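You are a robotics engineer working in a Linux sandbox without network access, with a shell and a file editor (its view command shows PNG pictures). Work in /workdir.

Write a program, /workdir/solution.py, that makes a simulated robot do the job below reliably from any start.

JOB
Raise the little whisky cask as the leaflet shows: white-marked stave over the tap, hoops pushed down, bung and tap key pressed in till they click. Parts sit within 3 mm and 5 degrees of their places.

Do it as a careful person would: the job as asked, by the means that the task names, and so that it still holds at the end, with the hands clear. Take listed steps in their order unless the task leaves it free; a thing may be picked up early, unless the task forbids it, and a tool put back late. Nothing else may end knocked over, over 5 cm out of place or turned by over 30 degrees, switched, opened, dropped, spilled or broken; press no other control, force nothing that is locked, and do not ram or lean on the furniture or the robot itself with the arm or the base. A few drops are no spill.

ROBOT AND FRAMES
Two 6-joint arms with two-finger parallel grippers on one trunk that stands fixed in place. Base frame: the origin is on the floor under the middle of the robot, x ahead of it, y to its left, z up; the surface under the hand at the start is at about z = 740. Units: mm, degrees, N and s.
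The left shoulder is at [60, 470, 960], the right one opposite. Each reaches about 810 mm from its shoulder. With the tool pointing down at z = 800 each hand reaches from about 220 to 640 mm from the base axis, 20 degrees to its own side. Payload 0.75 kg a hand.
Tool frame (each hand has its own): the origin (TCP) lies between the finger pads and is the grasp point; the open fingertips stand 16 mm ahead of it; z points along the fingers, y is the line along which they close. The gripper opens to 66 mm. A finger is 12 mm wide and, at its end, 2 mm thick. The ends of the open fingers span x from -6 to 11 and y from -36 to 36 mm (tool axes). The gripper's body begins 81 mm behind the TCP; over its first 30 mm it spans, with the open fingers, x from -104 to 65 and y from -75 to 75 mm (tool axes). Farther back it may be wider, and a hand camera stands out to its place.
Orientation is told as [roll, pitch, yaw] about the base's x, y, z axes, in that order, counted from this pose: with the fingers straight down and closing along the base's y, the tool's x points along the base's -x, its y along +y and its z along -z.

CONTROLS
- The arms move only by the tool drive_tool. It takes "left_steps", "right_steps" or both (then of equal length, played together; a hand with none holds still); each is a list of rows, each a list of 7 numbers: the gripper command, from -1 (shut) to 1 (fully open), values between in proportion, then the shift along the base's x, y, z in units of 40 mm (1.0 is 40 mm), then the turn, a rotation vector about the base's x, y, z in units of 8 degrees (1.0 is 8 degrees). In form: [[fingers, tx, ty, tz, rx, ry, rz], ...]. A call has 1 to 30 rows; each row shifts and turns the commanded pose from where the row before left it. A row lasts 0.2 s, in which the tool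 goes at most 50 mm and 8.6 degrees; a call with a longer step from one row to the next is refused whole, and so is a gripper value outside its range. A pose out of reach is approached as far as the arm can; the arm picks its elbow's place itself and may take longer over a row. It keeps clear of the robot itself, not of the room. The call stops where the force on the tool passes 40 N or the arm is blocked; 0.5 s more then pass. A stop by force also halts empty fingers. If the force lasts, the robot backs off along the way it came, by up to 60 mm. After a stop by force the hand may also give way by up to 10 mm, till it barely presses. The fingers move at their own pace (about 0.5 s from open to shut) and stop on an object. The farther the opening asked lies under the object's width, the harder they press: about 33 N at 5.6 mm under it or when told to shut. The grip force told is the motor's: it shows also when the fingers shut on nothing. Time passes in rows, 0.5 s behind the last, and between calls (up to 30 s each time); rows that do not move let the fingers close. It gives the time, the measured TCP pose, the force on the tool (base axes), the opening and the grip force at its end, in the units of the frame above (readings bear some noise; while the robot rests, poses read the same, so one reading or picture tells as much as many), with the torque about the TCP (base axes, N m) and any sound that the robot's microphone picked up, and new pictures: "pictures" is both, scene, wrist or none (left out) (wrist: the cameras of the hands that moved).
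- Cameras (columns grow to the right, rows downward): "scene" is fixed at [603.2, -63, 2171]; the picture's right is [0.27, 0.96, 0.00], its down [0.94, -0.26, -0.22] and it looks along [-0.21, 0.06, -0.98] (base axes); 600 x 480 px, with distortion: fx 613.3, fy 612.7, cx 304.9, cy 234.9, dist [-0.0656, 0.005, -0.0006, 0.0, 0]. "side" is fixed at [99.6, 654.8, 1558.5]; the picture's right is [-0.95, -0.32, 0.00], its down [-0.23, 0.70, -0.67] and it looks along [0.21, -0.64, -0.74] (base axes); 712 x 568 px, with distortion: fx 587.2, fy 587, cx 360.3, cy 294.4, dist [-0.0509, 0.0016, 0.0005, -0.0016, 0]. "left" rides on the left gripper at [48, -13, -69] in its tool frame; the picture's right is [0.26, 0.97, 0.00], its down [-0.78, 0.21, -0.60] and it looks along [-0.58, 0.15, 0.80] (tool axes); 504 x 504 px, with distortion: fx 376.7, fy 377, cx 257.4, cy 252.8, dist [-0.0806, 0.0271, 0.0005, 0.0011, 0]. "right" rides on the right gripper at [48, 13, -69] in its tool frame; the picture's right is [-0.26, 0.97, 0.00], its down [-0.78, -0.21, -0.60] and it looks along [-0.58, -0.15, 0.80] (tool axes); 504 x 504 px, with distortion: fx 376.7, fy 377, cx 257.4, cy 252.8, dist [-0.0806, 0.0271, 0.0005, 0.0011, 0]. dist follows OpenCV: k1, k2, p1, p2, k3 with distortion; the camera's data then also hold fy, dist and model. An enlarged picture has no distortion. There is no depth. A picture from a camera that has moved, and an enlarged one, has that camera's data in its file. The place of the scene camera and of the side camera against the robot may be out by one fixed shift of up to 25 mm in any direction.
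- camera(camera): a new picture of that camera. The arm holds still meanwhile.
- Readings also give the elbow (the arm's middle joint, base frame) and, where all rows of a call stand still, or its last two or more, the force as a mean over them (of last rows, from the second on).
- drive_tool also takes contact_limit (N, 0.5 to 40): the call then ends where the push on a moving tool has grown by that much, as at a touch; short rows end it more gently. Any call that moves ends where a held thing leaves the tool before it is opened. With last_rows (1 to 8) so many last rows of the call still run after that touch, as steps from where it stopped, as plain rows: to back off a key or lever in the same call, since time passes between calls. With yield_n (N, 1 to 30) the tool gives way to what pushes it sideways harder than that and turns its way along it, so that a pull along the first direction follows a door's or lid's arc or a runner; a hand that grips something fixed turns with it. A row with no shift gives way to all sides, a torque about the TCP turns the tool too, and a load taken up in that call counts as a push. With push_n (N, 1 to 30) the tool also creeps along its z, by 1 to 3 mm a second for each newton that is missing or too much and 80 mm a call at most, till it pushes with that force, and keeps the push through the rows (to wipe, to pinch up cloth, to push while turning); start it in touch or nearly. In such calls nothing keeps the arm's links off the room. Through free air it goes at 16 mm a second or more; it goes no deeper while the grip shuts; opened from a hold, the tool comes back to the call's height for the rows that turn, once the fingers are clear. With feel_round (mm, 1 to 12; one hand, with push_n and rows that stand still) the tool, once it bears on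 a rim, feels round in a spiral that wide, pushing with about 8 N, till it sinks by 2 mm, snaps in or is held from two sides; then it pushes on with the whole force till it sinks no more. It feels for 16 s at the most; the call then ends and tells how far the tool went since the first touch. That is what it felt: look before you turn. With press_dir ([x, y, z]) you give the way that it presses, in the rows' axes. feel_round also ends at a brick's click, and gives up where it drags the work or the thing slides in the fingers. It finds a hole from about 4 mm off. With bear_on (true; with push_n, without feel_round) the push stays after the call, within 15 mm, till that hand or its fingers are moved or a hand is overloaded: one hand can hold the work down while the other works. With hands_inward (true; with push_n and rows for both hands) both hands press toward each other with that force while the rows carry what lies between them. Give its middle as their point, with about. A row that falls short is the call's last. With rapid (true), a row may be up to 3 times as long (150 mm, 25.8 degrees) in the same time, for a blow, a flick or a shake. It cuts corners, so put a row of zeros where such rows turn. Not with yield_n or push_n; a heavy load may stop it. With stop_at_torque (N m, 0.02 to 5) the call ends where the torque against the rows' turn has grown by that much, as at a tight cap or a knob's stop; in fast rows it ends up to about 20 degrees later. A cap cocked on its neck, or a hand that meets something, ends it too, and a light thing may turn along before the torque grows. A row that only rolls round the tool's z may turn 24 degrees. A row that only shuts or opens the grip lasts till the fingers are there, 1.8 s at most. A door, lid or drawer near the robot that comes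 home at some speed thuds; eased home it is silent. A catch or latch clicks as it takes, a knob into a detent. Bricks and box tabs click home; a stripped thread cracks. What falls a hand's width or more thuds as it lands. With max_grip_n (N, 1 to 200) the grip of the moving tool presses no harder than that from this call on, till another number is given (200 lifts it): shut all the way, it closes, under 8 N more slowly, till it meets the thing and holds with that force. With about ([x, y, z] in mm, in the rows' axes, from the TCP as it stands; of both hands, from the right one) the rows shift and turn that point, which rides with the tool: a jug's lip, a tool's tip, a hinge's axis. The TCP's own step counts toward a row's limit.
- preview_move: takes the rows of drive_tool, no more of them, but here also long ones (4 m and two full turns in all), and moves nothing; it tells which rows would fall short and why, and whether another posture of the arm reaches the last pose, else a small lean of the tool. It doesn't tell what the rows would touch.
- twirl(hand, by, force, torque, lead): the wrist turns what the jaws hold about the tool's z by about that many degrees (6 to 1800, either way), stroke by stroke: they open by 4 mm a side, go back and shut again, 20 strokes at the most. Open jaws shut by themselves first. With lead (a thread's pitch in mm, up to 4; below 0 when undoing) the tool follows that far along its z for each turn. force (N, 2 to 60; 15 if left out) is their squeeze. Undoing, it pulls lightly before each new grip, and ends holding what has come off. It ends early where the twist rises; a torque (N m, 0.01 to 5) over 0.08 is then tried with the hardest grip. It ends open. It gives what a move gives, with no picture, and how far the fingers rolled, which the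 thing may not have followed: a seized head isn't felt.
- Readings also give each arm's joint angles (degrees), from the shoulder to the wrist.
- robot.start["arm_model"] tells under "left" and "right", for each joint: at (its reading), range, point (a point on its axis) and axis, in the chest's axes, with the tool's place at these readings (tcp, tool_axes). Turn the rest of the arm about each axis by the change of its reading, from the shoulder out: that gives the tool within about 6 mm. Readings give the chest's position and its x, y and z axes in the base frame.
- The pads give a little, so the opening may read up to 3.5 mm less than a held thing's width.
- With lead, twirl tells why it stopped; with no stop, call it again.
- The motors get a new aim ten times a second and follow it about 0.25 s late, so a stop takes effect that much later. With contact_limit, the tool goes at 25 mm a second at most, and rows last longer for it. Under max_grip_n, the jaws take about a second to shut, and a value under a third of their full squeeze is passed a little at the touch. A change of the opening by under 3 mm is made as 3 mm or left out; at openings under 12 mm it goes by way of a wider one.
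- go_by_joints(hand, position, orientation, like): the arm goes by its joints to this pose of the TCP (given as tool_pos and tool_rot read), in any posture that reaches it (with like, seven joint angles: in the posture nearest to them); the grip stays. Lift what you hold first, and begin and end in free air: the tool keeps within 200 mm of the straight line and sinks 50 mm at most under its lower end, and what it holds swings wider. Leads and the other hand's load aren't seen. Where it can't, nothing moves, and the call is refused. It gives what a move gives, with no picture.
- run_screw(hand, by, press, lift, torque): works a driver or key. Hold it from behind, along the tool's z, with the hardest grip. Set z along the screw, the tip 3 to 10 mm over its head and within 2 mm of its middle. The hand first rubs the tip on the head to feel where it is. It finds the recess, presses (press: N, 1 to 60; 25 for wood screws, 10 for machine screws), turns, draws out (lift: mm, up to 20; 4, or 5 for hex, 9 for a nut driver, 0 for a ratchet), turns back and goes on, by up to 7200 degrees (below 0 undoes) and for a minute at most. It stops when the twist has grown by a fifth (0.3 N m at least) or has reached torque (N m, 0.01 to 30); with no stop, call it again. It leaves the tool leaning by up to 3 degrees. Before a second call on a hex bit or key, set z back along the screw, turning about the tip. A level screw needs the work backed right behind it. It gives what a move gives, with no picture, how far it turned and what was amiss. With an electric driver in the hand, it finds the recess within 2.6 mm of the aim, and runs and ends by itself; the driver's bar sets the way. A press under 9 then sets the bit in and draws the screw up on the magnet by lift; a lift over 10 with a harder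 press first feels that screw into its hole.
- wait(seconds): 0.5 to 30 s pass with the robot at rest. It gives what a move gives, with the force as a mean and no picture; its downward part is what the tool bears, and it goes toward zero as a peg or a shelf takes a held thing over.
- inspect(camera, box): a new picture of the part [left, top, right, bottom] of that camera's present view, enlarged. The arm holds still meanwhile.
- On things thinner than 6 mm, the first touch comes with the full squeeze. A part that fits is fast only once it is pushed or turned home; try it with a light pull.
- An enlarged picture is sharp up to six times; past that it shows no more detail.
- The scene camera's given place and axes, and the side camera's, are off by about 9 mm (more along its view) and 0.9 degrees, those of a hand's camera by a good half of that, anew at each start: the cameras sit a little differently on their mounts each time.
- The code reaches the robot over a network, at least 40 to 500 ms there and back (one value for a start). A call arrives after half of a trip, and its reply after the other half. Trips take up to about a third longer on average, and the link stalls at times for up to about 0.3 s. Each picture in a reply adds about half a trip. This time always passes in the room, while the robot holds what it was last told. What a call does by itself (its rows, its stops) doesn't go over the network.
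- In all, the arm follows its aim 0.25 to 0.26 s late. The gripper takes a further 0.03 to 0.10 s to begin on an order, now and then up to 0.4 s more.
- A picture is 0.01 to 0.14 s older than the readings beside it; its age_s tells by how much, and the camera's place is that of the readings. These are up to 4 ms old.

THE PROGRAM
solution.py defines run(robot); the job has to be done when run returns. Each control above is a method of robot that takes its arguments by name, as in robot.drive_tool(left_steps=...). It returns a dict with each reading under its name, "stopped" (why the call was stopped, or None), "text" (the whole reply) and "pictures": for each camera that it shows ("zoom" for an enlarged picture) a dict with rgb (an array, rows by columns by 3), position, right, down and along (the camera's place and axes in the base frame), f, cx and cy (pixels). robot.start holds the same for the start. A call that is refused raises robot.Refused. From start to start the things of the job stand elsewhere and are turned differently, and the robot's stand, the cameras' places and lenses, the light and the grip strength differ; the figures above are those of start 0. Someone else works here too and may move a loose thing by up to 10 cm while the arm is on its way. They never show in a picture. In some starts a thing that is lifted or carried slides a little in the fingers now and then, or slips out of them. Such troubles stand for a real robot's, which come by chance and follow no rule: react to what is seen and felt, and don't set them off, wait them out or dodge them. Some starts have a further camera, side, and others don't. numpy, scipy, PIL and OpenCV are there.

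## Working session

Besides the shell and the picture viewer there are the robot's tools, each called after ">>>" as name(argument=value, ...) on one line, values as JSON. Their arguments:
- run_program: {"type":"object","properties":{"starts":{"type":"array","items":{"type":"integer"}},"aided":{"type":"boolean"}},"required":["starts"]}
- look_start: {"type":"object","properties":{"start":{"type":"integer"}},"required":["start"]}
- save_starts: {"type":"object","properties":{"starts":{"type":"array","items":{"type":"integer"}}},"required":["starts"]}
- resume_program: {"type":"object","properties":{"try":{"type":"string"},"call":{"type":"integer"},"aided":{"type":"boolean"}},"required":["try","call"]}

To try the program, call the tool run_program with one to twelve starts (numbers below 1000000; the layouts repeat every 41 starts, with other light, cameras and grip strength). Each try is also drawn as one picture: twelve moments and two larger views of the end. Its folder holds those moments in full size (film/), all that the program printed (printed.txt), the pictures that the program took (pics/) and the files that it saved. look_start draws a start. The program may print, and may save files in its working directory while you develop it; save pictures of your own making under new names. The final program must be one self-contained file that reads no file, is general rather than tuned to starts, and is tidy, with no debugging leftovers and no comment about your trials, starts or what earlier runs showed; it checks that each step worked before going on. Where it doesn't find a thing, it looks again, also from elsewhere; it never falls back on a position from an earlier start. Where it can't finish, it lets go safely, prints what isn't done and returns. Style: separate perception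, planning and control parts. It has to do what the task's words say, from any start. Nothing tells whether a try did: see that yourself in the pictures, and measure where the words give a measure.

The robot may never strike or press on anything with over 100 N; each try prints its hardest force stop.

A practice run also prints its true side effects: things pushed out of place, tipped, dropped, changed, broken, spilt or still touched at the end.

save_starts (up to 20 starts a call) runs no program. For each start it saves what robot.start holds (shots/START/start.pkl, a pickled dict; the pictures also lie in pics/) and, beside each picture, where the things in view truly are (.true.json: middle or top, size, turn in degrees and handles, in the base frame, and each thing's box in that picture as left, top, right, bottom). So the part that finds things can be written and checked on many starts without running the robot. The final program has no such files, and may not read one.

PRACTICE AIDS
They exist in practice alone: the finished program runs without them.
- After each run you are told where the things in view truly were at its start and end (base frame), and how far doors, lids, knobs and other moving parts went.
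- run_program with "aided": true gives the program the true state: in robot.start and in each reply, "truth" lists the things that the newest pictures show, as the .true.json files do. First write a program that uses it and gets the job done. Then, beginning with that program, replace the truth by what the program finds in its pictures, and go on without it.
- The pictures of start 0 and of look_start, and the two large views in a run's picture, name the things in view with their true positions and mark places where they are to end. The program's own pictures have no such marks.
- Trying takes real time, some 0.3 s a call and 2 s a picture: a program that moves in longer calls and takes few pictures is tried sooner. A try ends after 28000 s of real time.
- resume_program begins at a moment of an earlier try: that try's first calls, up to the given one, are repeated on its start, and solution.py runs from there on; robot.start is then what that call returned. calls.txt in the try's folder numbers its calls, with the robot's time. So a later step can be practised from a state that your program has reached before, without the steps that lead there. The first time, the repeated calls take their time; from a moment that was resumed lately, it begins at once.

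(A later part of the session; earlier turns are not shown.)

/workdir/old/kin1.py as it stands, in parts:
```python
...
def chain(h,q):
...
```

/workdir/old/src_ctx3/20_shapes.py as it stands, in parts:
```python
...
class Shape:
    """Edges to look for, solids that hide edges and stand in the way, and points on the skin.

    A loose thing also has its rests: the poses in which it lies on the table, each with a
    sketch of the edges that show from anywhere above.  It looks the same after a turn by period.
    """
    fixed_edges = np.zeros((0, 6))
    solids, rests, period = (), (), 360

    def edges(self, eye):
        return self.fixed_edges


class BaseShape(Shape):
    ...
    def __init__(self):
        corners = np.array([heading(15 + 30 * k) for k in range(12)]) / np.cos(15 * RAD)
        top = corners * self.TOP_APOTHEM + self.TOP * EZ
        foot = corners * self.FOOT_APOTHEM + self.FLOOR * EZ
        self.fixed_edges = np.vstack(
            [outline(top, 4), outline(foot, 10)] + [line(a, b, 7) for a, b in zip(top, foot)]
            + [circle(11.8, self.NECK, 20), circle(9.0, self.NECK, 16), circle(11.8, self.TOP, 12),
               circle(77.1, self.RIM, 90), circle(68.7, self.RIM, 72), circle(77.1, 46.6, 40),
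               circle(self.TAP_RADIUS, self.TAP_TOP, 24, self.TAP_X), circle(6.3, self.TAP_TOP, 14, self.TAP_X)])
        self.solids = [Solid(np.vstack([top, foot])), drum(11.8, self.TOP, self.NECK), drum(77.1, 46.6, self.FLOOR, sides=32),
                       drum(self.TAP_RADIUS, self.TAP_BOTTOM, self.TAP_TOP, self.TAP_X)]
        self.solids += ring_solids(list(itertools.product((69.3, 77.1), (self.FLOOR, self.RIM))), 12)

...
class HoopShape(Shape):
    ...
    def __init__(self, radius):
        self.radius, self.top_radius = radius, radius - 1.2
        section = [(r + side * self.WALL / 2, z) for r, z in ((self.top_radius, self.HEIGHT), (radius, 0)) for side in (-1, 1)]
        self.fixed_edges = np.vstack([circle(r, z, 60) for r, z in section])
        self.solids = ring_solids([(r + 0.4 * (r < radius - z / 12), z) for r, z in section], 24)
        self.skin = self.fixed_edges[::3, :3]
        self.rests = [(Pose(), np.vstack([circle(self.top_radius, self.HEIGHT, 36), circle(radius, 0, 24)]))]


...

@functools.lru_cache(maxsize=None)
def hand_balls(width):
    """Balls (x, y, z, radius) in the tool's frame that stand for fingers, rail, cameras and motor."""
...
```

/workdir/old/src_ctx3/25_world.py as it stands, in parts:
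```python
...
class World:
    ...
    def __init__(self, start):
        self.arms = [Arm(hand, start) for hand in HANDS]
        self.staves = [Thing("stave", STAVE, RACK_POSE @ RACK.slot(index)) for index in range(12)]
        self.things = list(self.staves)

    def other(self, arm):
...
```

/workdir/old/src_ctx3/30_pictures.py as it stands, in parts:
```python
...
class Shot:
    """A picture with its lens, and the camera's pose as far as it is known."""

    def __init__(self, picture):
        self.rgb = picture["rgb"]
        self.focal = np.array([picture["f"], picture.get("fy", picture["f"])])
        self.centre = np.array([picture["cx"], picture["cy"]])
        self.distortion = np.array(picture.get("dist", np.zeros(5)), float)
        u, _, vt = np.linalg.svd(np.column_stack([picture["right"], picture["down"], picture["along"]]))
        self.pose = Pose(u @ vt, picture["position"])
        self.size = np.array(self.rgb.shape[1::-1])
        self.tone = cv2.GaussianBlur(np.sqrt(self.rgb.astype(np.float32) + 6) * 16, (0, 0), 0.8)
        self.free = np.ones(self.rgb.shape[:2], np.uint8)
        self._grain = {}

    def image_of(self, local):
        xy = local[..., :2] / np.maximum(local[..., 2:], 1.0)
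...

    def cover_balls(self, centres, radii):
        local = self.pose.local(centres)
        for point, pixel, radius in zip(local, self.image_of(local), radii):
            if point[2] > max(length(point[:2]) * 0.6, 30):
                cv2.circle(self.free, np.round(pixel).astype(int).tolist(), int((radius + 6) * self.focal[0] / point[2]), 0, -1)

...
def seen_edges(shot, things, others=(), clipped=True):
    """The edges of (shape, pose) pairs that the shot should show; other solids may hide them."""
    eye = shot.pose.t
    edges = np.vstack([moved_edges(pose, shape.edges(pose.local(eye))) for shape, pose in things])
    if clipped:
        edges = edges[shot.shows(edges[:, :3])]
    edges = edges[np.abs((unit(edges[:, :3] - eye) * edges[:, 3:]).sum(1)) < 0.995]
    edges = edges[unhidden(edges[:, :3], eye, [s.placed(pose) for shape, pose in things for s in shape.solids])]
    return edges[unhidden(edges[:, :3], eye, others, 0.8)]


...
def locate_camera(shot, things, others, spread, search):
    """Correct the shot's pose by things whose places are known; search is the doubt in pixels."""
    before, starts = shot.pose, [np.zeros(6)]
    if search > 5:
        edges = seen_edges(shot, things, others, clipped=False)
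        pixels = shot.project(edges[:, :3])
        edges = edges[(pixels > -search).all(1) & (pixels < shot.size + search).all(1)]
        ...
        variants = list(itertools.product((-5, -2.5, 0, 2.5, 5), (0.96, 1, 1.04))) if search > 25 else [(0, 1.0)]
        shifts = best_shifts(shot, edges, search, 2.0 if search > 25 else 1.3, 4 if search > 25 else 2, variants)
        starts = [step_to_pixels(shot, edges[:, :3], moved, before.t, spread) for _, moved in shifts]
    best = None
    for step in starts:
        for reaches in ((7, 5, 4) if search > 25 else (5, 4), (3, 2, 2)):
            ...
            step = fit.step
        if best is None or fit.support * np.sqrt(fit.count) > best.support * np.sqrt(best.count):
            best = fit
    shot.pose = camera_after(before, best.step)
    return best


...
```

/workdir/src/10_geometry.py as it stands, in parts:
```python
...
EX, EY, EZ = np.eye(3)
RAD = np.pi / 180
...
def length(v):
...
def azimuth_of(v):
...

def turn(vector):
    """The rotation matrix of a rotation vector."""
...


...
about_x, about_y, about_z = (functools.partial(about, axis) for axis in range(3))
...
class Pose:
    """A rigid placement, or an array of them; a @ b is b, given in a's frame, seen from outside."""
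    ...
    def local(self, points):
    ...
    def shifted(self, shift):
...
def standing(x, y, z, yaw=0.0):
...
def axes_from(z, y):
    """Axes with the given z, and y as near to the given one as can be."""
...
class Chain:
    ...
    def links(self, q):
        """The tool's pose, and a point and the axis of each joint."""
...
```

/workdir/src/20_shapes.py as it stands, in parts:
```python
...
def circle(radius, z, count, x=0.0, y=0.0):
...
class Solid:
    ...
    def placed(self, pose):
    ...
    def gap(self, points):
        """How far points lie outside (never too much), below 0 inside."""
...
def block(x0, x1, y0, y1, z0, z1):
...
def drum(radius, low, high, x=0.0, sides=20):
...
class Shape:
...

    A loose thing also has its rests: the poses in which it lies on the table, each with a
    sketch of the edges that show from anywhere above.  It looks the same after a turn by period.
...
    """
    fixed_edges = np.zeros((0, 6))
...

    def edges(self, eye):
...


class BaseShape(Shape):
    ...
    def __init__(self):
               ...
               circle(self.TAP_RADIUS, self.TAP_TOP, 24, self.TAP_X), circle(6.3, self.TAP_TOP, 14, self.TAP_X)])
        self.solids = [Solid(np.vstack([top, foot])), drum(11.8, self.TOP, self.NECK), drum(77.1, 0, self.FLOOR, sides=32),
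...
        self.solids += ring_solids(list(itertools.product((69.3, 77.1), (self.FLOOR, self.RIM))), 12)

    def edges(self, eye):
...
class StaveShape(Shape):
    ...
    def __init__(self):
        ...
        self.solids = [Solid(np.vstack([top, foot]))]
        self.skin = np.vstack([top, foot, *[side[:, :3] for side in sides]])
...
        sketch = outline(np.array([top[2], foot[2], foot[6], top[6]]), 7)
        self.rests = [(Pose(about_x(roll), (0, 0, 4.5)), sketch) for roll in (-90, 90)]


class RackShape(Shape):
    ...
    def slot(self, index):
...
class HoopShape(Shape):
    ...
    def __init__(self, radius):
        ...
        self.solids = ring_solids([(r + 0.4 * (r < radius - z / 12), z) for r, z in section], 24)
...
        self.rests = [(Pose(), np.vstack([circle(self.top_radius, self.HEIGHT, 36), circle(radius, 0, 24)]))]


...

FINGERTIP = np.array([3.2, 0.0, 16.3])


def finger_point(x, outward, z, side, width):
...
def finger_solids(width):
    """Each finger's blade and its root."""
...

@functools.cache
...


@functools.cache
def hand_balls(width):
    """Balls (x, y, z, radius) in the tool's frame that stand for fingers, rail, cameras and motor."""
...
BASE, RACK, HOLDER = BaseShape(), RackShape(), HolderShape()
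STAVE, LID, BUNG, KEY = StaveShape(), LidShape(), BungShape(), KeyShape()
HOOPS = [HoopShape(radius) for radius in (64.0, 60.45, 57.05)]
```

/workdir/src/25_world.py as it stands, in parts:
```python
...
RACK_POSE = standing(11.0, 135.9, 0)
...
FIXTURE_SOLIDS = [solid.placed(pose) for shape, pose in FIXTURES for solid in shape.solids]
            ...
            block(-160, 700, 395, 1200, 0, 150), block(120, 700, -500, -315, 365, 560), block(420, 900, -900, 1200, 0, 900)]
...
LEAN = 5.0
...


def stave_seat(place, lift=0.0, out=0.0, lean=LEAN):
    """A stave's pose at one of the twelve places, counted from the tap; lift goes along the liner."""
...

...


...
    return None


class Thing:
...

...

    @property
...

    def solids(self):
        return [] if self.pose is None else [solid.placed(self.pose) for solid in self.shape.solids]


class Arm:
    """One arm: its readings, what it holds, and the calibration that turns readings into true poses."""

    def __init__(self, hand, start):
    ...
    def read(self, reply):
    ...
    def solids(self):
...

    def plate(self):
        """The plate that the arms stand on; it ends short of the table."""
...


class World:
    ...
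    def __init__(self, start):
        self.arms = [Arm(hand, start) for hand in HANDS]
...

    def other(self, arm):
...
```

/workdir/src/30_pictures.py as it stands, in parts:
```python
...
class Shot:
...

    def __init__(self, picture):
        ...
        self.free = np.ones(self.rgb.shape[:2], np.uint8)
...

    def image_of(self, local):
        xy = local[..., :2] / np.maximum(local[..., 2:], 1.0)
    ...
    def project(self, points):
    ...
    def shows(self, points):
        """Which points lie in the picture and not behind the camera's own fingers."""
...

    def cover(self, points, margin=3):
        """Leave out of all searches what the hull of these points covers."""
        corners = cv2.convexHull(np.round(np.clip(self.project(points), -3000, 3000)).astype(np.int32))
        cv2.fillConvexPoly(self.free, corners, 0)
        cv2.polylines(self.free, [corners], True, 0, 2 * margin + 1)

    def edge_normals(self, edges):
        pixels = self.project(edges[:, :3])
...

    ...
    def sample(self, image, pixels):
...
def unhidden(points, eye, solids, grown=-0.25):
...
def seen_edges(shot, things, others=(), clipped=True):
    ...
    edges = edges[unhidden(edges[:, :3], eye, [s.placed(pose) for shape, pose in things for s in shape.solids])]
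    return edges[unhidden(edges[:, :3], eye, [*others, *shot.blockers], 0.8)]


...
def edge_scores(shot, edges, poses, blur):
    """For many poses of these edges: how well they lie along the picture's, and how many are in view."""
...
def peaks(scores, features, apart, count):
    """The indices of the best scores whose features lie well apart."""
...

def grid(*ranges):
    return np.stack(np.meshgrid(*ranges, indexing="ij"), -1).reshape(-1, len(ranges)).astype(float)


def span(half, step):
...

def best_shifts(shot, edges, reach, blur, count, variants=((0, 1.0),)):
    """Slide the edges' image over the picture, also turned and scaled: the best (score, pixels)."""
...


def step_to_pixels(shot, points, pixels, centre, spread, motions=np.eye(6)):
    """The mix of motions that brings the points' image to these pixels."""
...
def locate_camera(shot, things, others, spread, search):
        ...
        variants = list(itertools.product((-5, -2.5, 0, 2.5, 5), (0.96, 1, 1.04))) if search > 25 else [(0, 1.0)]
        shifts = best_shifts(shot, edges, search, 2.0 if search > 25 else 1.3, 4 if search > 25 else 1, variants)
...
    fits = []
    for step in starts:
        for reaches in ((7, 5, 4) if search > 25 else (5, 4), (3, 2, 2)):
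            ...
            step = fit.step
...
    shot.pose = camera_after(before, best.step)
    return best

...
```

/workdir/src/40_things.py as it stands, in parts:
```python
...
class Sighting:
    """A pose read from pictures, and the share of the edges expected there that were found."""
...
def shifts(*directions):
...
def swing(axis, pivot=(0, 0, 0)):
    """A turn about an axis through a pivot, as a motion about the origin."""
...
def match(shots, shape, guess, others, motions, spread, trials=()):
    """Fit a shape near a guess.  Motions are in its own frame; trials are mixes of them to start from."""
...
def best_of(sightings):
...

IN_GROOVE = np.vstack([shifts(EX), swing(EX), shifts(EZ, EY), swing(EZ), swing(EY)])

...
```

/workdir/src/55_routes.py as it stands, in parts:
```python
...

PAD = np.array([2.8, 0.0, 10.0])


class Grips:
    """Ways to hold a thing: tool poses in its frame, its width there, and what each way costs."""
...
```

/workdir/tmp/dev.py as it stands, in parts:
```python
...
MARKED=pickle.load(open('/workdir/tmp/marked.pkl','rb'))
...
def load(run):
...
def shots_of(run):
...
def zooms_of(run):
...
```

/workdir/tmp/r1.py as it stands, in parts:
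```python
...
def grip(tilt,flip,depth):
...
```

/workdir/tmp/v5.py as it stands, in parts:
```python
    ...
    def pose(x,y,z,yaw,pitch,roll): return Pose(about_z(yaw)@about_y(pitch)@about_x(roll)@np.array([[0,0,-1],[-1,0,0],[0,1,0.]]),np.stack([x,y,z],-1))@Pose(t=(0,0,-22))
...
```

View /workdir/tmp/a.png

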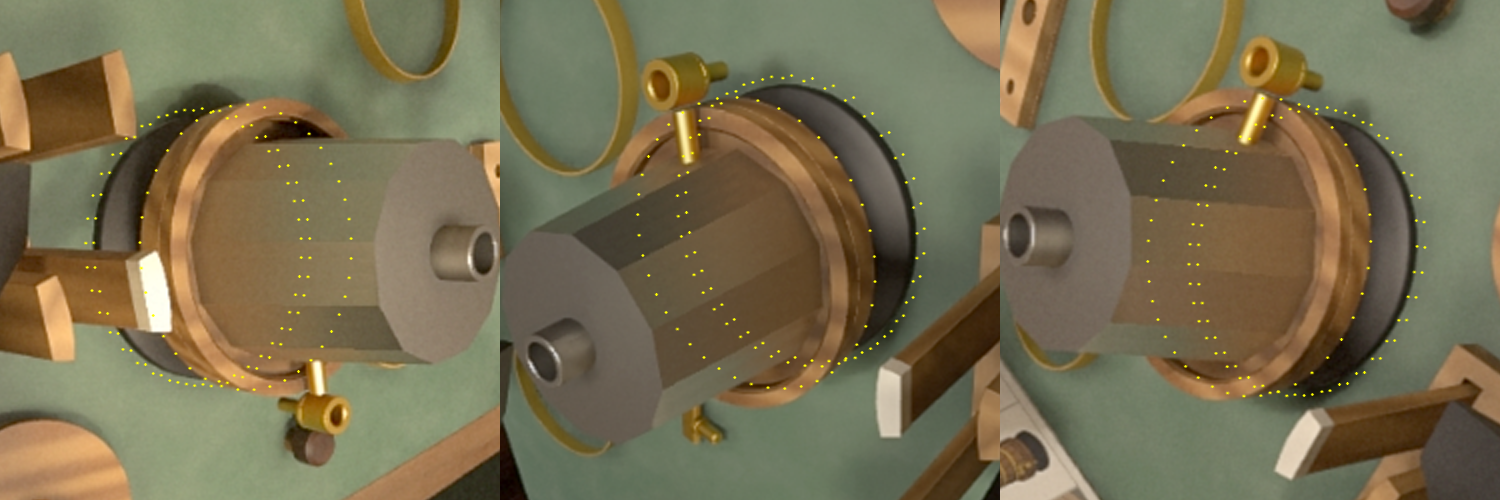

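```bash
cd /workdir; cp -r src old/src_ctx3
python3 - <<'EOF'
import re
def sub(f,a,b):
    s=open(f).read(); assert s.count(a)==1,(f,a,s.count(a)); open(f,'w').write(s.replace(a,b))
f='src/20_shapes.py'
sub(f,'''drum(77.1, 46.6, self.FLOOR, sides=32),
                       drum(self.TAP_RADIUS, self.TAP_BOTTOM, self.TAP_TOP, self.TAP_X)]''','''drum(77.1, 0, self.FLOOR, sides=32),
                       drum(self.TAP_RADIUS, self.TAP_BOTTOM, self.TAP_TOP, self.TAP_X), drum(5, 50, self.TAP_BOTTOM, self.TAP_X, 8)]''')
sub(f,'''@functools.lru_cache(maxsize=None)
def hand_balls''','''@functools.cache
def hand_solids(width):
    return finger_solids(width) + [block(-32, 32, -78, 78, -120, -78), block(-106, 0, -25, 25, -140, -88),
                                   block(30, 72, -28, 28, -95, -55), drum(38, -215, -115, sides=10)]


@functools.cache
def hand_balls''')
sub(f,'''    A loose thing also has its rests: the poses in which it lies on the table, each with a
    sketch of the edges that show from anywhere above.  It looks the same after a turn by period.
    """''','''    A loose thing also has its rests: the poses in which it lies on the table, each with a
    sketch of the edges that show from anywhere above.  It looks the same after a turn by period.
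    Its marks are the points that have to be in the right place when it is put somewhere.
    """''')
sub(f,'''    solids, rests, period = (), (), 360
''','''    solids, rests, period, marks = (), (), 360, np.zeros((1, 3))
''')
sub(f,'''        self.skin = np.vstack([top, foot, *[side[:, :3] for side in sides]])
''','''        self.skin = np.vstack([top, foot, *[side[:, :3] for side in sides]])
        self.marks = np.outer((0, self.LENGTH), EZ)
''')
sub(f,'''        self.skin = self.fixed_edges[::3, :3]
''','''        self.skin, self.marks = self.fixed_edges[::3, :3], circle(radius, 0, 4)[:, :3]
''')
f='src/25_world.py'
sub(f,'''    def plate(self):''','''    def solids(self):
        """The hand and the limbs, as far as they hide things."""
        joints = self.stand(self.chain.links(self.q + self.offsets)[1])
        limbs = [LIMB.placed(Pose(axes_from(joints[a + 1] - joints[a], (0.1, 1, 0.2)), joints[a])) for a in (1, 2)]
        return limbs + [solid.placed(self.tool) for solid in hand_solids(round(self.width))]

    def plate(self):''')
sub(f,'''LEAN = 5.0
''','''LIMB = drum(45, -30, 330, sides=8)
LEAN = 5.0
CASK_TOP = 201.5
''')
sub(f,'''class Thing:
    """A loose part.  Its pose is None while nobody knows where it is."""

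    def __init__(self, name, shape, pose=None):
        self.name, self.shape, self.pose, self.sure = name, shape, pose, pose is not None
''','''def cask_radius(z):
    return 66.03 - (z - BASE.FLOOR) * np.tan(LEAN * RAD)


def groove_place(pose):
    """The place at which a stave with this pose stands, or None if it is not at the groove."""
    if length(pose.t[:2]) < 80 and pose.t[2] > 50 and pose.R[2, 2] > 0.9:
        return round((azimuth_of(pose.t) - 180) / 30) % 12
    return None


class Thing:
    """A loose part and the pose in which it is to end.  Its pose is None while nobody knows where it is."""

    def __init__(self, name, shape, home=None, pose=None):
        self.name, self.shape, self.home, self.pose, self.sure = name, shape, home, pose, pose is not None

    @property
    def centre(self):
        return self.pose(self.shape.skin.mean(0))
''')
sub(f,'''        self.staves = [Thing("stave", STAVE, RACK_POSE @ RACK.slot(index)) for index in range(12)]
        self.things = list(self.staves)
''','''        self.staves = [Thing("stave", STAVE, pose=RACK_POSE @ RACK.slot(index)) for index in range(12)]
        self.hoops = [Thing(size + " hoop", shape, standing(0, 0, z))
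                      for size, shape, z in zip(("large", "medium", "small"), HOOPS, (95.0, 135.7, 174.5))]
        self.lid = Thing("lid", LID, standing(0, 0, CASK_TOP - LID.UNDERSIDE))
        self.bung = Thing("bung", BUNG, self.lid.home.shifted((LID.TOP - BUNG.SHANK) * EZ))
        self.key = Thing("tap key", KEY, standing(-BASE.TAP_X, 0, BASE.TAP_TOP - KEY.SHANK, 90))
        self.loose = self.hoops + [self.lid, self.bung, self.key]
        self.things = self.staves + self.loose
''')
f='src/30_pictures.py'
sub(f,'''    """A picture with its lens, and the camera's pose as far as it is known."""''','''    """A picture with its lens, the camera's pose as far as it is known, and the solids that block its view."""''')
sub(f,'''        self._grain = {}

''','''        self.blockers, self._grain = [], {}

''')
s=open(f).read(); a=s.index('    def cover_balls'); b=s.index('    def edge_normals'); open(f,'w').write(s[:a]+s[b:])
sub(f,'''eye, others, 0.8)]''','''eye, [*others, *shot.blockers], 0.8)]''')
sub(f,'''        starts = [step_to_pixels(shot, edges[:, :3], moved, before.t, spread) for _, moved in shifts]
''','''        starts += [step_to_pixels(shot, edges[:, :3], moved, before.t, spread) for _, moved in shifts]
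''')
sub(f,'''        if best is None or fit.support * np.sqrt(fit.count) > best.support * np.sqrt(best.count):
            best = fit
    shot.pose''','''        fits.append(fit)
    best = max(fits, key=lambda fit: fit.support * np.sqrt(fit.count) - 0.1 * length(fit.step / spread) ** 2)
    shot.pose''')
sub(f,'''    best = None
    for step in starts:''','''    fits = []
    for step in starts:''')
sub(f,'''4 if search > 25 else 2, variants)''','''4 if search > 25 else 1, variants)''')
EOF
cat > tmp/k8.py <<'EOF'
exec(open('/workdir/tmp/dev.py').read())
# colours of key and bung against the table, from the close views
for s in (2,8):
    Z=zooms_of(f'013_start{s}'); print(s,{k:len(v) for k,v in Z.items()})
for s in (0,32,4,21,14,7,1,3):
    for sh in shots_of(f'014_start{s}')[:2]:
        P=grid(np.arange(-180,230,10),np.arange(-350,390,10),[0]); P=P[sh.shows(P)]; P=P[unhidden(P,sh.pose.t,FIXTURE_SOLIDS)]
        print(s,sh.d['hand'],np.median(sh.sample(sh.rgb,sh.project(P)),0),end='; ')
    print()
print([ (t['name'],t['centre'],t['size'],t.get('tilt')) for t in load('014_start0')[0][2]['truth'] if 'stave' not in t['name']])
EOF
timeout 200 python3 tmp/k8.py
```

```text
2 {'key': 3, 'bung': 4, 'block': 3, 'large': 2, 'medium': 4, 'tap': 4, 'lid': 2, 'small': 2}
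8 {'key': 3, 'bung': 4, 'block': 4, 'large': 4, 'medium': 4, 'tap': 4, 'lid': 2, 'small': 2}
0 left [66. 76. 56.]; 0 right [81. 93. 69.]; 
32 left [ 90. 102.  74.]; 32 right [84. 91. 66.]; 
4 left [86.  97.  71.5]; 4 right [70. 75. 53.]; 
21 left [75. 81. 59.]; 21 right [76.  84.5 62. ]; 
14 left [75. 93. 71.]; 14 right [86. 95. 68.]; 
7 left [66. 76. 53.]; 7 right [81. 92. 67.]; 
1 left [81. 95. 68.]; 1 right [89. 94. 65.]; 
3 left [100. 110.  77.]; 3 right [105. 115.  78.]; 
[('large hoop', [255.0, -170.0, 747.0], [131.0, 131.0, 14.0], 0), ('medium hoop', [496.0, -242.0, 747.0], [124.0, 124.0, 14.0], 0), ('small hoop', [249.0, 299.0, 747.0], [117.0, 117.0, 14.0], 0), ('cask lid', [219.0, 136.0, 757.0], [112.0, 112.0, 34.0], 0)]
```

```bash
cd /workdir; python3 - <<'EOF'
f='src/40_things.py'
s=open(f).read(); a=s.index('IN_GROOVE =')
s=s[:a]+'''TABLE_AREA = np.array([(-205, -375), (265, 405)])


def table_grid(spacing):
    return grid(*[np.arange(low, high, spacing) for low, high in TABLE_AREA.T], [0])


def standing_out(shot):
    """Which pixels have another hue than the table's cloth."""
    colour = cv2.GaussianBlur(shot.rgb.astype(np.float32), (0, 0), 1.0) + 4
    hue = colour / colour.sum(2, keepdims=True)
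    spots = table_grid(15)
    spots = spots[shot.shows(spots)]
    spots = spots[unhidden(spots, shot.pose.t, FIXTURE_SOLIDS + shot.blockers)]
    cloth = np.median(shot.sample(hue, shot.project(spots)), axis=0) if len(spots) else 0
    return (np.linalg.norm(hue - cloth, axis=2) > 0.06).astype(np.uint8) * shot.free


def scan_table(shot, shape, others, count=3):
    """The poses in which a shape most likely lies on the table, going by one picture."""
    unlike = cv2.dilate(standing_out(shot), np.ones((7, 7), np.uint8))
    guesses = []
    for rest, sketch in shape.rests:
        outline_points = rest(sketch[:, :3])
        middle, size = outline_points.mean(0), np.ptp(outline_points, axis=0).max()
        is_round = shape.period < 180 and rest.R[2, 2] > 0.99
        spots = table_grid(3 if size > 60 else 2)
        spots = spots[np.linalg.norm(spots - shot.pose.t, axis=1) < 620]
        core = spots[:, None] + (outline_points[::6] if is_round and size > 60 else middle * EZ)
        shown = shot.shows(core)
        lit = shown & (unlike[tuple(np.clip(shot.project(core), 0, shot.size - 1).astype(int).T[::-1])].T > 0)
        spots = spots[(shown.mean(1) > 0.45) & (lit.sum(1) >= 0.8 * shown.sum(1))]
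        spots = spots[np.min([solid.gap(spots + 5 * EZ) for solid in FIXTURE_SOLIDS], axis=0, initial=99) > 3]
        if core.shape[1] == 1:
            spots = spots[unhidden(spots + middle * EZ, shot.pose.t, [*others, *shot.blockers], 3)]
        if len(spots):
            yaws = np.arange(0, 360, 360 if is_round else 12 if size < 60 else 5)
            spot, yaw = grid(range(len(spots)), yaws).T
            poses = Pose(about_z(yaw), spots[spot.astype(int)]) @ rest.shifted(-middle * (1, 1, 0))
            scores, shown = edge_scores(shot, sketch, poses, 2.0)
            scores = scores / np.maximum(shown, 0.7 * len(sketch))
            guesses += [(scores[best], poses[best]) for best in peaks(scores, spots[spot.astype(int)], 12, count)]
    return [pose for score, pose in sorted(guesses, key=lambda guess: -guess[0])[:count] if score > 0.2]


def near_guess(shots, shape, guess, others, doubt):
    """A thing on the table, looked for within doubt (mm) of a guess."""
    x, y, up = guess.R
    middle = shape.skin.mean(0)
    motions = np.vstack([shifts(x, y), swing(up, middle), shifts(up), swing(x, middle), swing(y, middle)])
    is_round = shape.period < 180 and up[2] > 0.99
    step = max(0.7, doubt / 9)
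    trials = grid(span(doubt, step), span(doubt, step), [0] if is_round else span(12, 3))
    return match(shots, shape, guess, others, motions, (doubt, doubt, 0.01 if is_round else 8, 0.4, 0.2, 0.2), trials)


IN_GROOVE = np.vstack([shifts(EX), swing(EX), shifts(EZ, EY), swing(EZ), swing(EY)])


def stave_in_groove(shots, place, others):
    """A stave at its place may lean on the liner as it should, stand upright, lean out, or sit on the rim."""
    spread, trials = (3, 0.6, 0.4, 0.6, 2, 0.15), grid(span(4, 1), span(1, 0.33))
    seated = match(shots, STAVE, stave_seat(place), others, IN_GROOVE, spread, grid(span(4, 1)))
    if seated.support > 0.72 and seated.good:
        return seated
    guesses = [stave_seat(place, 0, 0.5, lean) for lean in (2.5, 0, -3.5, -7)] + [stave_seat(place, BASE.RIM - BASE.FLOOR, 5, 7.5)]
    other = best_of(match(shots, STAVE, guess, others, IN_GROOVE, spread, trials) for guess in guesses)
    return other if other.support > seated.support + 0.12 and other.merit > seated.merit else seated


def stave_in_slot(shots, guess, others):
    return match(shots, STAVE, guess, others, IN_GROOVE, (0.7, 1.0, 0.3, 0.5, 1.5, 0.2), grid(span(1, 1), span(6, 0.33)))


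def on_the_cask(shots, thing, others, heights):
    """A thing at its home, or held up over it by one of these heights, perhaps askew."""
    motions = np.vstack([shifts(EZ), swing(EX), swing(EY), swing(EZ), shifts(EX, EY)])
    wide = np.ptp(thing.shape.skin[:, 0]) > 60
    tilts, yaws = span(9 if wide else 0, 1.5), span(15 if thing.shape.period >= 180 else 0, 3)
    spread = (4, 5, 5, 8 if len(yaws) > 1 else 0.01, 1.5, 1.5)
    return best_of(match(shots, thing.shape, thing.home.shifted(height * EZ), others, motions, spread, grid(span(5, 1), tilts, tilts, yaws))
                   for height in heights)


def in_the_fingers(shots, arm, others):
    """A held thing may have slid along the pads and swung between them; a hoop also droops."""
    x, y, z = arm.grip.R.T
    pad, shape = arm.grip(PAD), arm.held.shape
    lever = np.linalg.norm(shape.skin - pad, axis=1).max()
    droops = shape in HOOPS
    motions = np.vstack([swing(y, pad), shifts(x, z), swing(x, pad), swing(z, pad), shifts(y)])
    spread = (6, 3, 3, 5 if droops else 0.7, 3 if droops else 1.5, 0.6)
    if droops:
        trials = grid(span(9, 1.5), [0], span(3, 1.5), span(10, 1), span(4, 1))
    else:
        trials = grid(span(12, min(3, 100 / lever)), span(6, 1.2), span(6, 1.2))
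    return match(shots, shape, arm.held.pose, others, motions, spread, trials)
'''
open(f,'w').write(s)
def sub(f,a,b):
    s=open(f).read(); assert s.count(a)==1,(f,a,s.count(a)); open(f,'w').write(s.replace(a,b))
sub('src/55_routes.py','PAD = np.array([2.8, 0.0, 10.0])\n\n\n','')
sub('src/20_shapes.py','FINGERTIP = np.array([3.2, 0.0, 16.3])\n','FINGERTIP = np.array([3.2, 0.0, 16.3])\nPAD = np.array([2.8, 0.0, 11.0])\n')
EOF
cat > tmp/w1.py <<'EOF'
exec(open('/workdir/tmp/dev.py').read())
names=dict(zip(('large hoop','medium hoop','small hoop','cask lid'),HOOPS+[LID]))
for s in map(int,sys.argv[1:]):
    S=[sh for sh in shots_of(f'014_start{s}') if sh.d['ok'] and sh.pose.t[2]>300 and sh.d['width']>60][:7]; off=np.r_[MARKED[s]-(11,135.9),740]
    tr={names[t['name']]:np.array(t['centre'])-off for t in load(f'014_start{s}')[0][2]['truth'] if t['name'] in names}
    for nm,shape in zip('LMSlbk',HOOPS+[LID,BUNG,KEY]):
        out=[]; t0=time.time(); t1=0
        for sh in S:
            others=FIXTURE_SOLIDS+[STAVE.solids[0].placed(Pose(*p)) for n,p,u in sh.d['things']]
            t=time.time(); G=scan_table(sh,shape,others); t1+=time.time()-t
            g=best_of(near_guess([sh],shape,p,others,3) for p in G)
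            if g.pose is None: out.append('-'); continue
            pos=g.pose(shape.skin.mean(0))[:2]
            out.append((f"{length(pos-tr[shape][:2]):.0f}" if shape in tr else f"{pos[0]:.0f},{pos[1]:.0f}")+f"({g.support:.2f},{g.count})")
        print(s,nm,f'{t1:.1f}/{time.time()-t0:.1f}s',*out)
EOF
timeout 550 python3 tmp/w1.py 0 32 4 21
```

```text
0 L 0.9/1.2s 0(0.73,181) 1(0.64,156) 463(0.53,112) 1(0.77,183) 453(0.39,95) 447(0.39,141) 0(0.77,124)
0 M 0.8/1.1s 253(0.59,181) 598(0.62,84) 595(0.46,118) 1(0.78,134) 571(0.46,101) 579(0.34,146) 248(0.40,131)
0 S 0.8/1.0s 463(0.47,182) 0(0.85,91) 1(0.76,123) 591(0.57,149) 22(0.68,105) 21(0.40,149) 348(0.62,68)
0 l 0.7/0.7s 279(0.00,0) 1(0.91,81) - 1(0.85,82) 157(0.36,76) 0(0.80,86) 312(0.14,118)
0 b 7.3/7.5s 244,192(0.35,86) -131,142(0.64,56) -75,-40(0.49,63) -136,-296(0.86,88) -88,238(0.39,62) -135,145(0.51,61) -106,-217(0.23,78)
0 k 7.2/7.6s 243,211(0.46,68) 145,-88(0.57,88) 145,-88(0.67,88) -168,148(0.47,60) -105,238(0.39,62) -138,217(0.49,86) -117,-213(0.29,82)
32 L 0.9/1.2s 1(0.70,182) 1(0.89,177) 238(0.45,184) 359(0.31,182) 0(0.86,182) 1(0.78,182) 514(0.53,75)
32 M 0.8/1.1s 239(0.51,182) 2(0.74,184) 2(0.80,184) 582(0.36,182) 241(0.40,182) 240(0.42,182) 572(0.43,79)
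32 S 0.8/1.1s 517(0.45,182) 584(0.57,183) 162(0.49,183) 1(0.74,182) 516(0.48,182) 530(0.51,182) 8(0.41,78)
32 l 0.7/0.8s 1(1.00,59) - 1(0.91,134) 1(0.93,136) 1(0.82,109) 1(0.84,89) 146(0.31,65)
32 b 8.4/8.6s 126,43(0.81,84) 127,42(0.82,82) 127,42(0.83,78) -95,147(0.52,83) 126,43(0.93,82) 126,43(0.90,88) -169,197(0.40,70)
32 k 8.5/8.9s 53,-190(0.65,71) 51,-192(0.74,50) -186,-117(0.59,34) -83,355(0.28,86) 51,-189(0.67,79) -56,-270(0.59,75) -185,208(0.38,64)
4 L 0.9/1.2s 194(0.47,182) 200(0.53,97) 334(0.34,100) 1(0.74,120) 338(0.48,116) 1(0.66,137) 1(0.85,181)
4 M 0.8/1.1s 1(0.76,182) 1(0.78,105) 423(0.45,105) 575(0.71,94) 1(0.80,181) 1(0.74,183) 1(0.81,182)
4 S 0.8/1.1s 569(0.49,181) 160(0.63,122) 161(0.55,110) 2(0.78,103) 161(0.54,127) 570(0.49,182) 487(0.41,182)
4 l 0.7/0.8s - 1(0.93,88) 1(0.93,94) 1(0.95,63) 1(0.92,112) 1(0.83,63) 1(0.89,121)
4 b 8.6/8.9s 24,-260(0.39,64) -81,149(0.48,63) -86,145(0.59,79) -91,151(0.54,46) -87,145(0.42,84) 130,-348(0.88,86) -87,145(0.52,83)
4 k 8.6/9.0s -184,-3(0.45,44) 254,-203(0.43,61) 252,-27(0.53,87) -137,342(0.51,67) 165,-246(0.32,87) -64,-233(0.45,86) 159,-263(0.43,88)
21 L 0.9/1.2s 0(0.69,102) 1(0.71,85) 462(0.38,182) 323(0.26,113) 2(0.59,184) 1(0.78,94) 211(0.66,91)
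21 M 0.8/1.1s 209(0.58,106) 2(0.69,182) 543(0.38,181) 403(0.34,121) 201(0.44,184) 206(0.51,78) 1(0.78,94)
21 S 0.8/1.1s 464(0.57,112) 539(0.50,183) 1(0.60,182) 1(0.85,78) 2(0.69,181) 460(0.62,109) 1(0.90,109)
21 l 0.7/0.8s 0(0.96,120) 0(0.89,135) 1(0.88,135) 0(0.87,108) 0(0.91,103) 1(0.81,85) 1(0.95,117)
21 b 7.6/7.8s -142,11(0.94,79) -90,154(0.58,83) -142,11(0.96,77) -91,154(0.48,81) -91,154(0.47,75) -138,13(0.38,63) -142,11(0.84,87)
21 k 7.9/8.3s -85,-234(0.44,61) 169,-207(0.42,88) -145,340(0.31,86) 259,82(0.44,88) -117,182(0.51,87) -78,-222(0.37,73) 111,-238(0.40,68)
```

```bash
cd /workdir; python3 - <<'EOF'
def sub(f,a,b):
    s=open(f).read(); assert s.count(a)==1,(f,a,s.count(a)); open(f,'w').write(s.replace(a,b))
f='src/30_pictures.py'
sub(f,'''    def cover(self, points, margin=3):
        """Leave out of all searches what the hull of these points covers."""
        corners = cv2.convexHull(np.round(np.clip(self.project(points), -3000, 3000)).astype(np.int32))
        cv2.fillConvexPoly(self.free, corners, 0)
        cv2.polylines(self.free, [corners], True, 0, 2 * margin + 1)
''','''    def silhouette(self, clouds, margin=0):
        """Which pixels the hulls of these clouds of points cover."""
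        mask = np.zeros_like(self.free)
        for points in clouds:
            points = points[self.pose.local(points)[:, 2] > 5]
            if len(points) > 2:
                corners = np.round(np.clip(self.project(points), -3000, 3000) * 8).astype(np.int32)
                cv2.fillConvexPoly(mask, cv2.convexHull(corners), 1, shift=3)
        return cv2.dilate(mask, cv2.getStructuringElement(cv2.MORPH_ELLIPSE, (2 * margin + 1,) * 2)) > 0

    def cover(self, points, margin):
        """Leave out of all searches what the hull of these points covers."""
        self.free[self.silhouette([points], margin)] = 0

    @functools.cached_property
    def hue(self):
        colour = cv2.GaussianBlur(self.rgb.astype(np.float32), (0, 0), 1.0) + 4
        return colour / colour.sum(2, keepdims=True)

    @functools.cached_property
    def off_cloth(self):
        """Which pixels have another hue than the table's cloth."""
        spots = table_grid(12)
        spots = spots[self.shows(spots)]
        spots = spots[unhidden(spots, self.pose.t, FIXTURE_SOLIDS + self.blockers)]
        cloth = np.median(self.sample(self.hue, self.project(spots)), axis=0) if len(spots) else 0
        return (np.linalg.norm(self.hue - cloth, axis=2) > 0.06).astype(np.uint8) * self.free
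''')
f='src/40_things.py'
s=open(f).read(); a=s.index('TABLE_AREA ='); b=s.index('IN_GROOVE =')
s=s[:a]+'''def share_off_cloth(shot, points, blur):
    """For many groups of points: the share that is in view, and the share of those that is not on bare cloth."""
    shown = shot.shows(points)
    mask = cv2.dilate(shot.off_cloth, np.ones((blur, blur), np.uint8))
    columns, rows = np.moveaxis(np.clip(shot.project(points), 0, shot.size - 1).astype(int), -1, 0)
    return shown.mean(1), (shown * mask[rows, columns]).sum(1) / np.maximum(shown.sum(1), 1)


def scan_table(shot, shape, others, count=3):
    """The poses in which a shape most likely lies on the table, going by one picture."""
    guesses = []
    for rest, sketch in shape.rests:
        rest = rest.shifted(-rest(sketch[:, :3]).mean(0) * (1, 1, 0))
        points = rest(sketch[:, :3])
        level, radius = points[:, 2].mean(), np.linalg.norm(points[:, :2], axis=1).max()
        is_round = shape.period < 180 and rest.R[2, 2] > 0.99
        core = points[::6] if is_round and radius > 40 else circle(3, level, 3)[:, :3]
        spots = table_grid(3 if radius > 40 else 2)
        spots = spots[np.linalg.norm(spots - shot.pose.t, axis=1) < 560]
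        shown, filled = share_off_cloth(shot, spots[:, None] + core, 7 if len(core) > 3 else 1)
        spots = spots[(shown > 0.45) & (filled > 0.8)]
        spots = spots[share_off_cloth(shot, spots[:, None] + circle(radius + 12, level, 12)[:, :3], 1)[1] < 0.65]
        if len(core) == 3:
            spots = spots[unhidden(spots + level * EZ, shot.pose.t, [*others, *shot.blockers], 3)]
        if len(spots):
            spot, yaw = grid(range(len(spots)), np.arange(0, 360, 360 if is_round else 12 if radius < 40 else 4)).T
            poses = Pose(about_z(yaw), spots[spot.astype(int)])
            scores, shown = edge_scores(shot, sketch, poses @ rest, 2.0)
            scores = scores / np.maximum(shown, 0.7 * len(sketch))
            features = np.c_[poses.t, 12 * poses.R[:, :2, 0]]
            guesses += [(scores[best], poses[best] @ rest) for best in peaks(scores, features, 12, count)]
    return [pose for score, pose in sorted(guesses, key=lambda guess: -guess[0])[:count] if score > 0.15]


def contrast(shots, shape, pose, others):
    """Near 1 if the shape's silhouette differs from the cloth and the cloth shows round it."""
    inside, around = [], []
    clouds = [pose(solid.corners) for solid in shape.solids]
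    for shot in shots:
        clear = (shot.free > 0) & ~shot.silhouette([solid.corners for solid in [*others, *shot.blockers]], 2)
        inside += shot.off_cloth[clear & shot.silhouette(clouds)].tolist()
        around += shot.off_cloth[clear & shot.silhouette(clouds, 5) & ~shot.silhouette(clouds, 2)].tolist()
    return np.mean(inside) - np.mean(around) if inside and around else 0.0


def on_the_table(shots, shape, guess, others, doubt):
    """A thing on the table, looked for within doubt (mm) of a guess."""
    x, y, up = guess.R
    middle = shape.skin.mean(0)
    motions = np.vstack([shifts(x, y), swing(up, middle), shifts(up), swing(x, middle), swing(y, middle)])
    is_round = shape.period < 180 and up[2] > 0.99
    step = max(0.7, doubt / 9)
    trials = grid(span(doubt, step), span(doubt, step), [0] if is_round else span(12, 3))
    found = match(shots, shape, guess, others, motions, (doubt, doubt, 0.01 if is_round else 8, 0.4, 0.2, 0.2), trials)
    found.c = contrast(shots, shape, found.pose, others)
    return found


'''+s[b:]
open(f,'w').write(s)
sub('src/25_world.py','''def cask_radius(z):''','''def table_grid(spacing):
    return grid(np.arange(-200, 265, spacing), np.arange(-372, 405, spacing), [0])


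def cask_radius(z):''')
s=open('src/30_pictures.py').read(); a=s.index('def grid(*ranges)'); b=s.index('def best_shifts'); blk=s[a:b]; open('src/30_pictures.py','w').write(s[:a]+s[b:])
sub('src/10_geometry.py','def turn(vector):',blk+'def turn(vector):')
s=open('tmp/w1.py').read().replace('g=best_of(near_guess([sh],shape,p,others,3) for p in G)','g=max((on_the_table([sh],shape,p,others,3) for p in G),key=lambda g:g.support+g.c,default=Sighting(None))').replace('{g.support:.2f},{g.count}','{g.support*100:.0f},{g.c*100:.0f},n{g.count}')
open('tmp/w1.py','w').write(s)
EOF
timeout 550 python3 tmp/w1.py 0 4 21 3
```

```text
0 L 0.7/1.1s 0(72,98,n181) 1(63,99,n157) 463(57,38,n113) 1(82,98,n183) 350(41,28,n44) 312(41,8,n95) 0(78,99,n124)
0 M 0.5/0.8s 253(61,36,n181) 251(45,10,n179) 595(48,72,n118) 254(56,32,n183) 242(33,-23,n75) 469(41,18,n99) 248(40,76,n131)
0 S 0.5/0.8s 463(45,17,n182) 163(54,31,n99) 1(78,91,n123) 467(39,-3,n183) 204(41,-4,n32) 163(45,20,n101) 474(37,41,n144)
0 l 0.5/0.7s 171(67,0,n15) 1(91,94,n81) 173(67,0,n6) 1(85,90,n82) 237(29,60,n38) 0(83,35,n86) 189(43,0,n23)
0 b 1.9/2.2s 25,104(39,57,n70) -130,182(56,34,n52) -135,95(50,51,n42) -136,-277(44,28,n87) 26,-78(43,29,n46) -139,184(35,35,n63) -99,-88(17,41,n59)
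0 k 1.5/2.0s 39,110(32,74,n76) 145,-88(62,98,n88) 145,-88(69,98,n88) -70,-226(41,42,n87) -164,-62(52,9,n88) -147,182(31,18,n70) -120,-103(27,54,n63)
4 L 0.6/1.0s 380(35,6,n31) 200(57,82,n97) 346(18,9,n89) 2(74,97,n120) 203(35,70,n181) 1(67,99,n137) 1(84,99,n181)
4 M 0.4/0.8s 375(24,-2,n49) 1(78,98,n105) 423(47,15,n105) 575(71,70,n94) 1(80,99,n181) 1(73,97,n183) 1(90,97,n182)
4 S 0.4/0.8s 201(25,-3,n53) 570(49,71,n116) 161(56,32,n110) 2(78,82,n103) 570(41,60,n181) 571(48,54,n182) 570(43,64,n181)
4 l 0.4/0.7s 44(32,37,n59) 1(92,100,n88) 1(93,100,n94) 1(97,100,n63) 1(91,100,n112) 1(83,95,n63) 1(91,100,n121)
4 b 2.5/2.8s 266,110(51,64,n83) -116,105(31,34,n64) -86,186(49,31,n59) -83,178(42,25,n84) 163,-229(29,30,n79) 101,127(45,63,n51) -198,-205(52,5,n40)
4 k 2.2/2.7s 110,110(36,64,n96) 51,-224(39,55,n51) -93,189(60,25,n43) -138,-212(43,31,n72) 144,-268(28,39,n87) -87,-242(49,38,n86) -37,-234(32,48,n87)
21 L 0.6/1.0s 13(46,15,n110) 1(68,97,n85) 472(27,25,n182) 323(27,16,n113) 2(64,82,n184) 1(80,98,n94) 473(53,60,n86)
21 M 0.4/0.8s 217(36,14,n114) 202(63,79,n86) 543(39,67,n181) 403(32,32,n121) 201(44,26,n184) 202(40,79,n96) 1(86,96,n94)
21 S 0.4/0.8s 146(42,43,n157) 467(58,57,n92) 1(62,88,n181) 145(36,48,n129) 471(39,-13,n183) 460(63,31,n109) 1(78,97,n109)
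21 l 0.4/0.7s 0(96,100,n120) 0(90,100,n135) 0(88,98,n135) 0(88,89,n108) 0(91,100,n103) 1(81,99,n85) 1(95,100,n117)
21 b 2.5/2.8s -142,11(92,89,n79) -88,194(44,27,n80) -142,11(96,67,n77) -81,192(28,22,n81) -133,-1(34,19,n70) -142,11(80,96,n54) -142,11(84,87,n87)
21 k 2.2/2.6s -62,183(30,34,n88) -159,254(51,51,n43) -133,346(27,43,n86) -80,332(41,46,n61) -117,183(49,15,n87) -95,-106(34,40,n87) -166,339(39,46,n61)
3 L 0.6/1.0s 1(77,97,n128) 207(50,78,n94) 152(38,15,n52) 1(65,97,n86) 449(33,33,n144) 1(76,100,n94) 165(38,-14,n39)
3 M 0.4/0.8s 206(52,65,n133) 2(67,97,n100) 442(36,15,n180) 204(66,85,n91) 552(32,68,n175) 203(50,73,n103) 438(34,4,n182)
3 S 0.4/0.8s 447(52,29,n138) 550(56,81,n109) 135(48,42,n180) 454(56,65,n94) 2(82,85,n175) 458(57,42,n115) 140(43,44,n182)
3 l 0.4/0.6s 187(27,0,n22) 199(58,0,n26) 1(91,91,n137) 1(89,100,n102) 1(97,56,n93) 1(78,95,n88) 1(93,100,n135)
3 b 1.9/2.3s -138,-47(88,90,n78) -139,-48(83,86,n72) -121,221(30,19,n88) 85,-184(17,38,n84) -74,315(22,29,n88) -49,-213(27,38,n86) -138,-47(83,92,n66)
3 k 1.7/2.1s -45,-229(43,43,n72) -145,-45(47,46,n58) -103,225(34,22,n87) -46,-228(26,46,n84) -87,228(30,29,n80) -3,-198(33,37,n87) 124,-145(28,49,n88)
```

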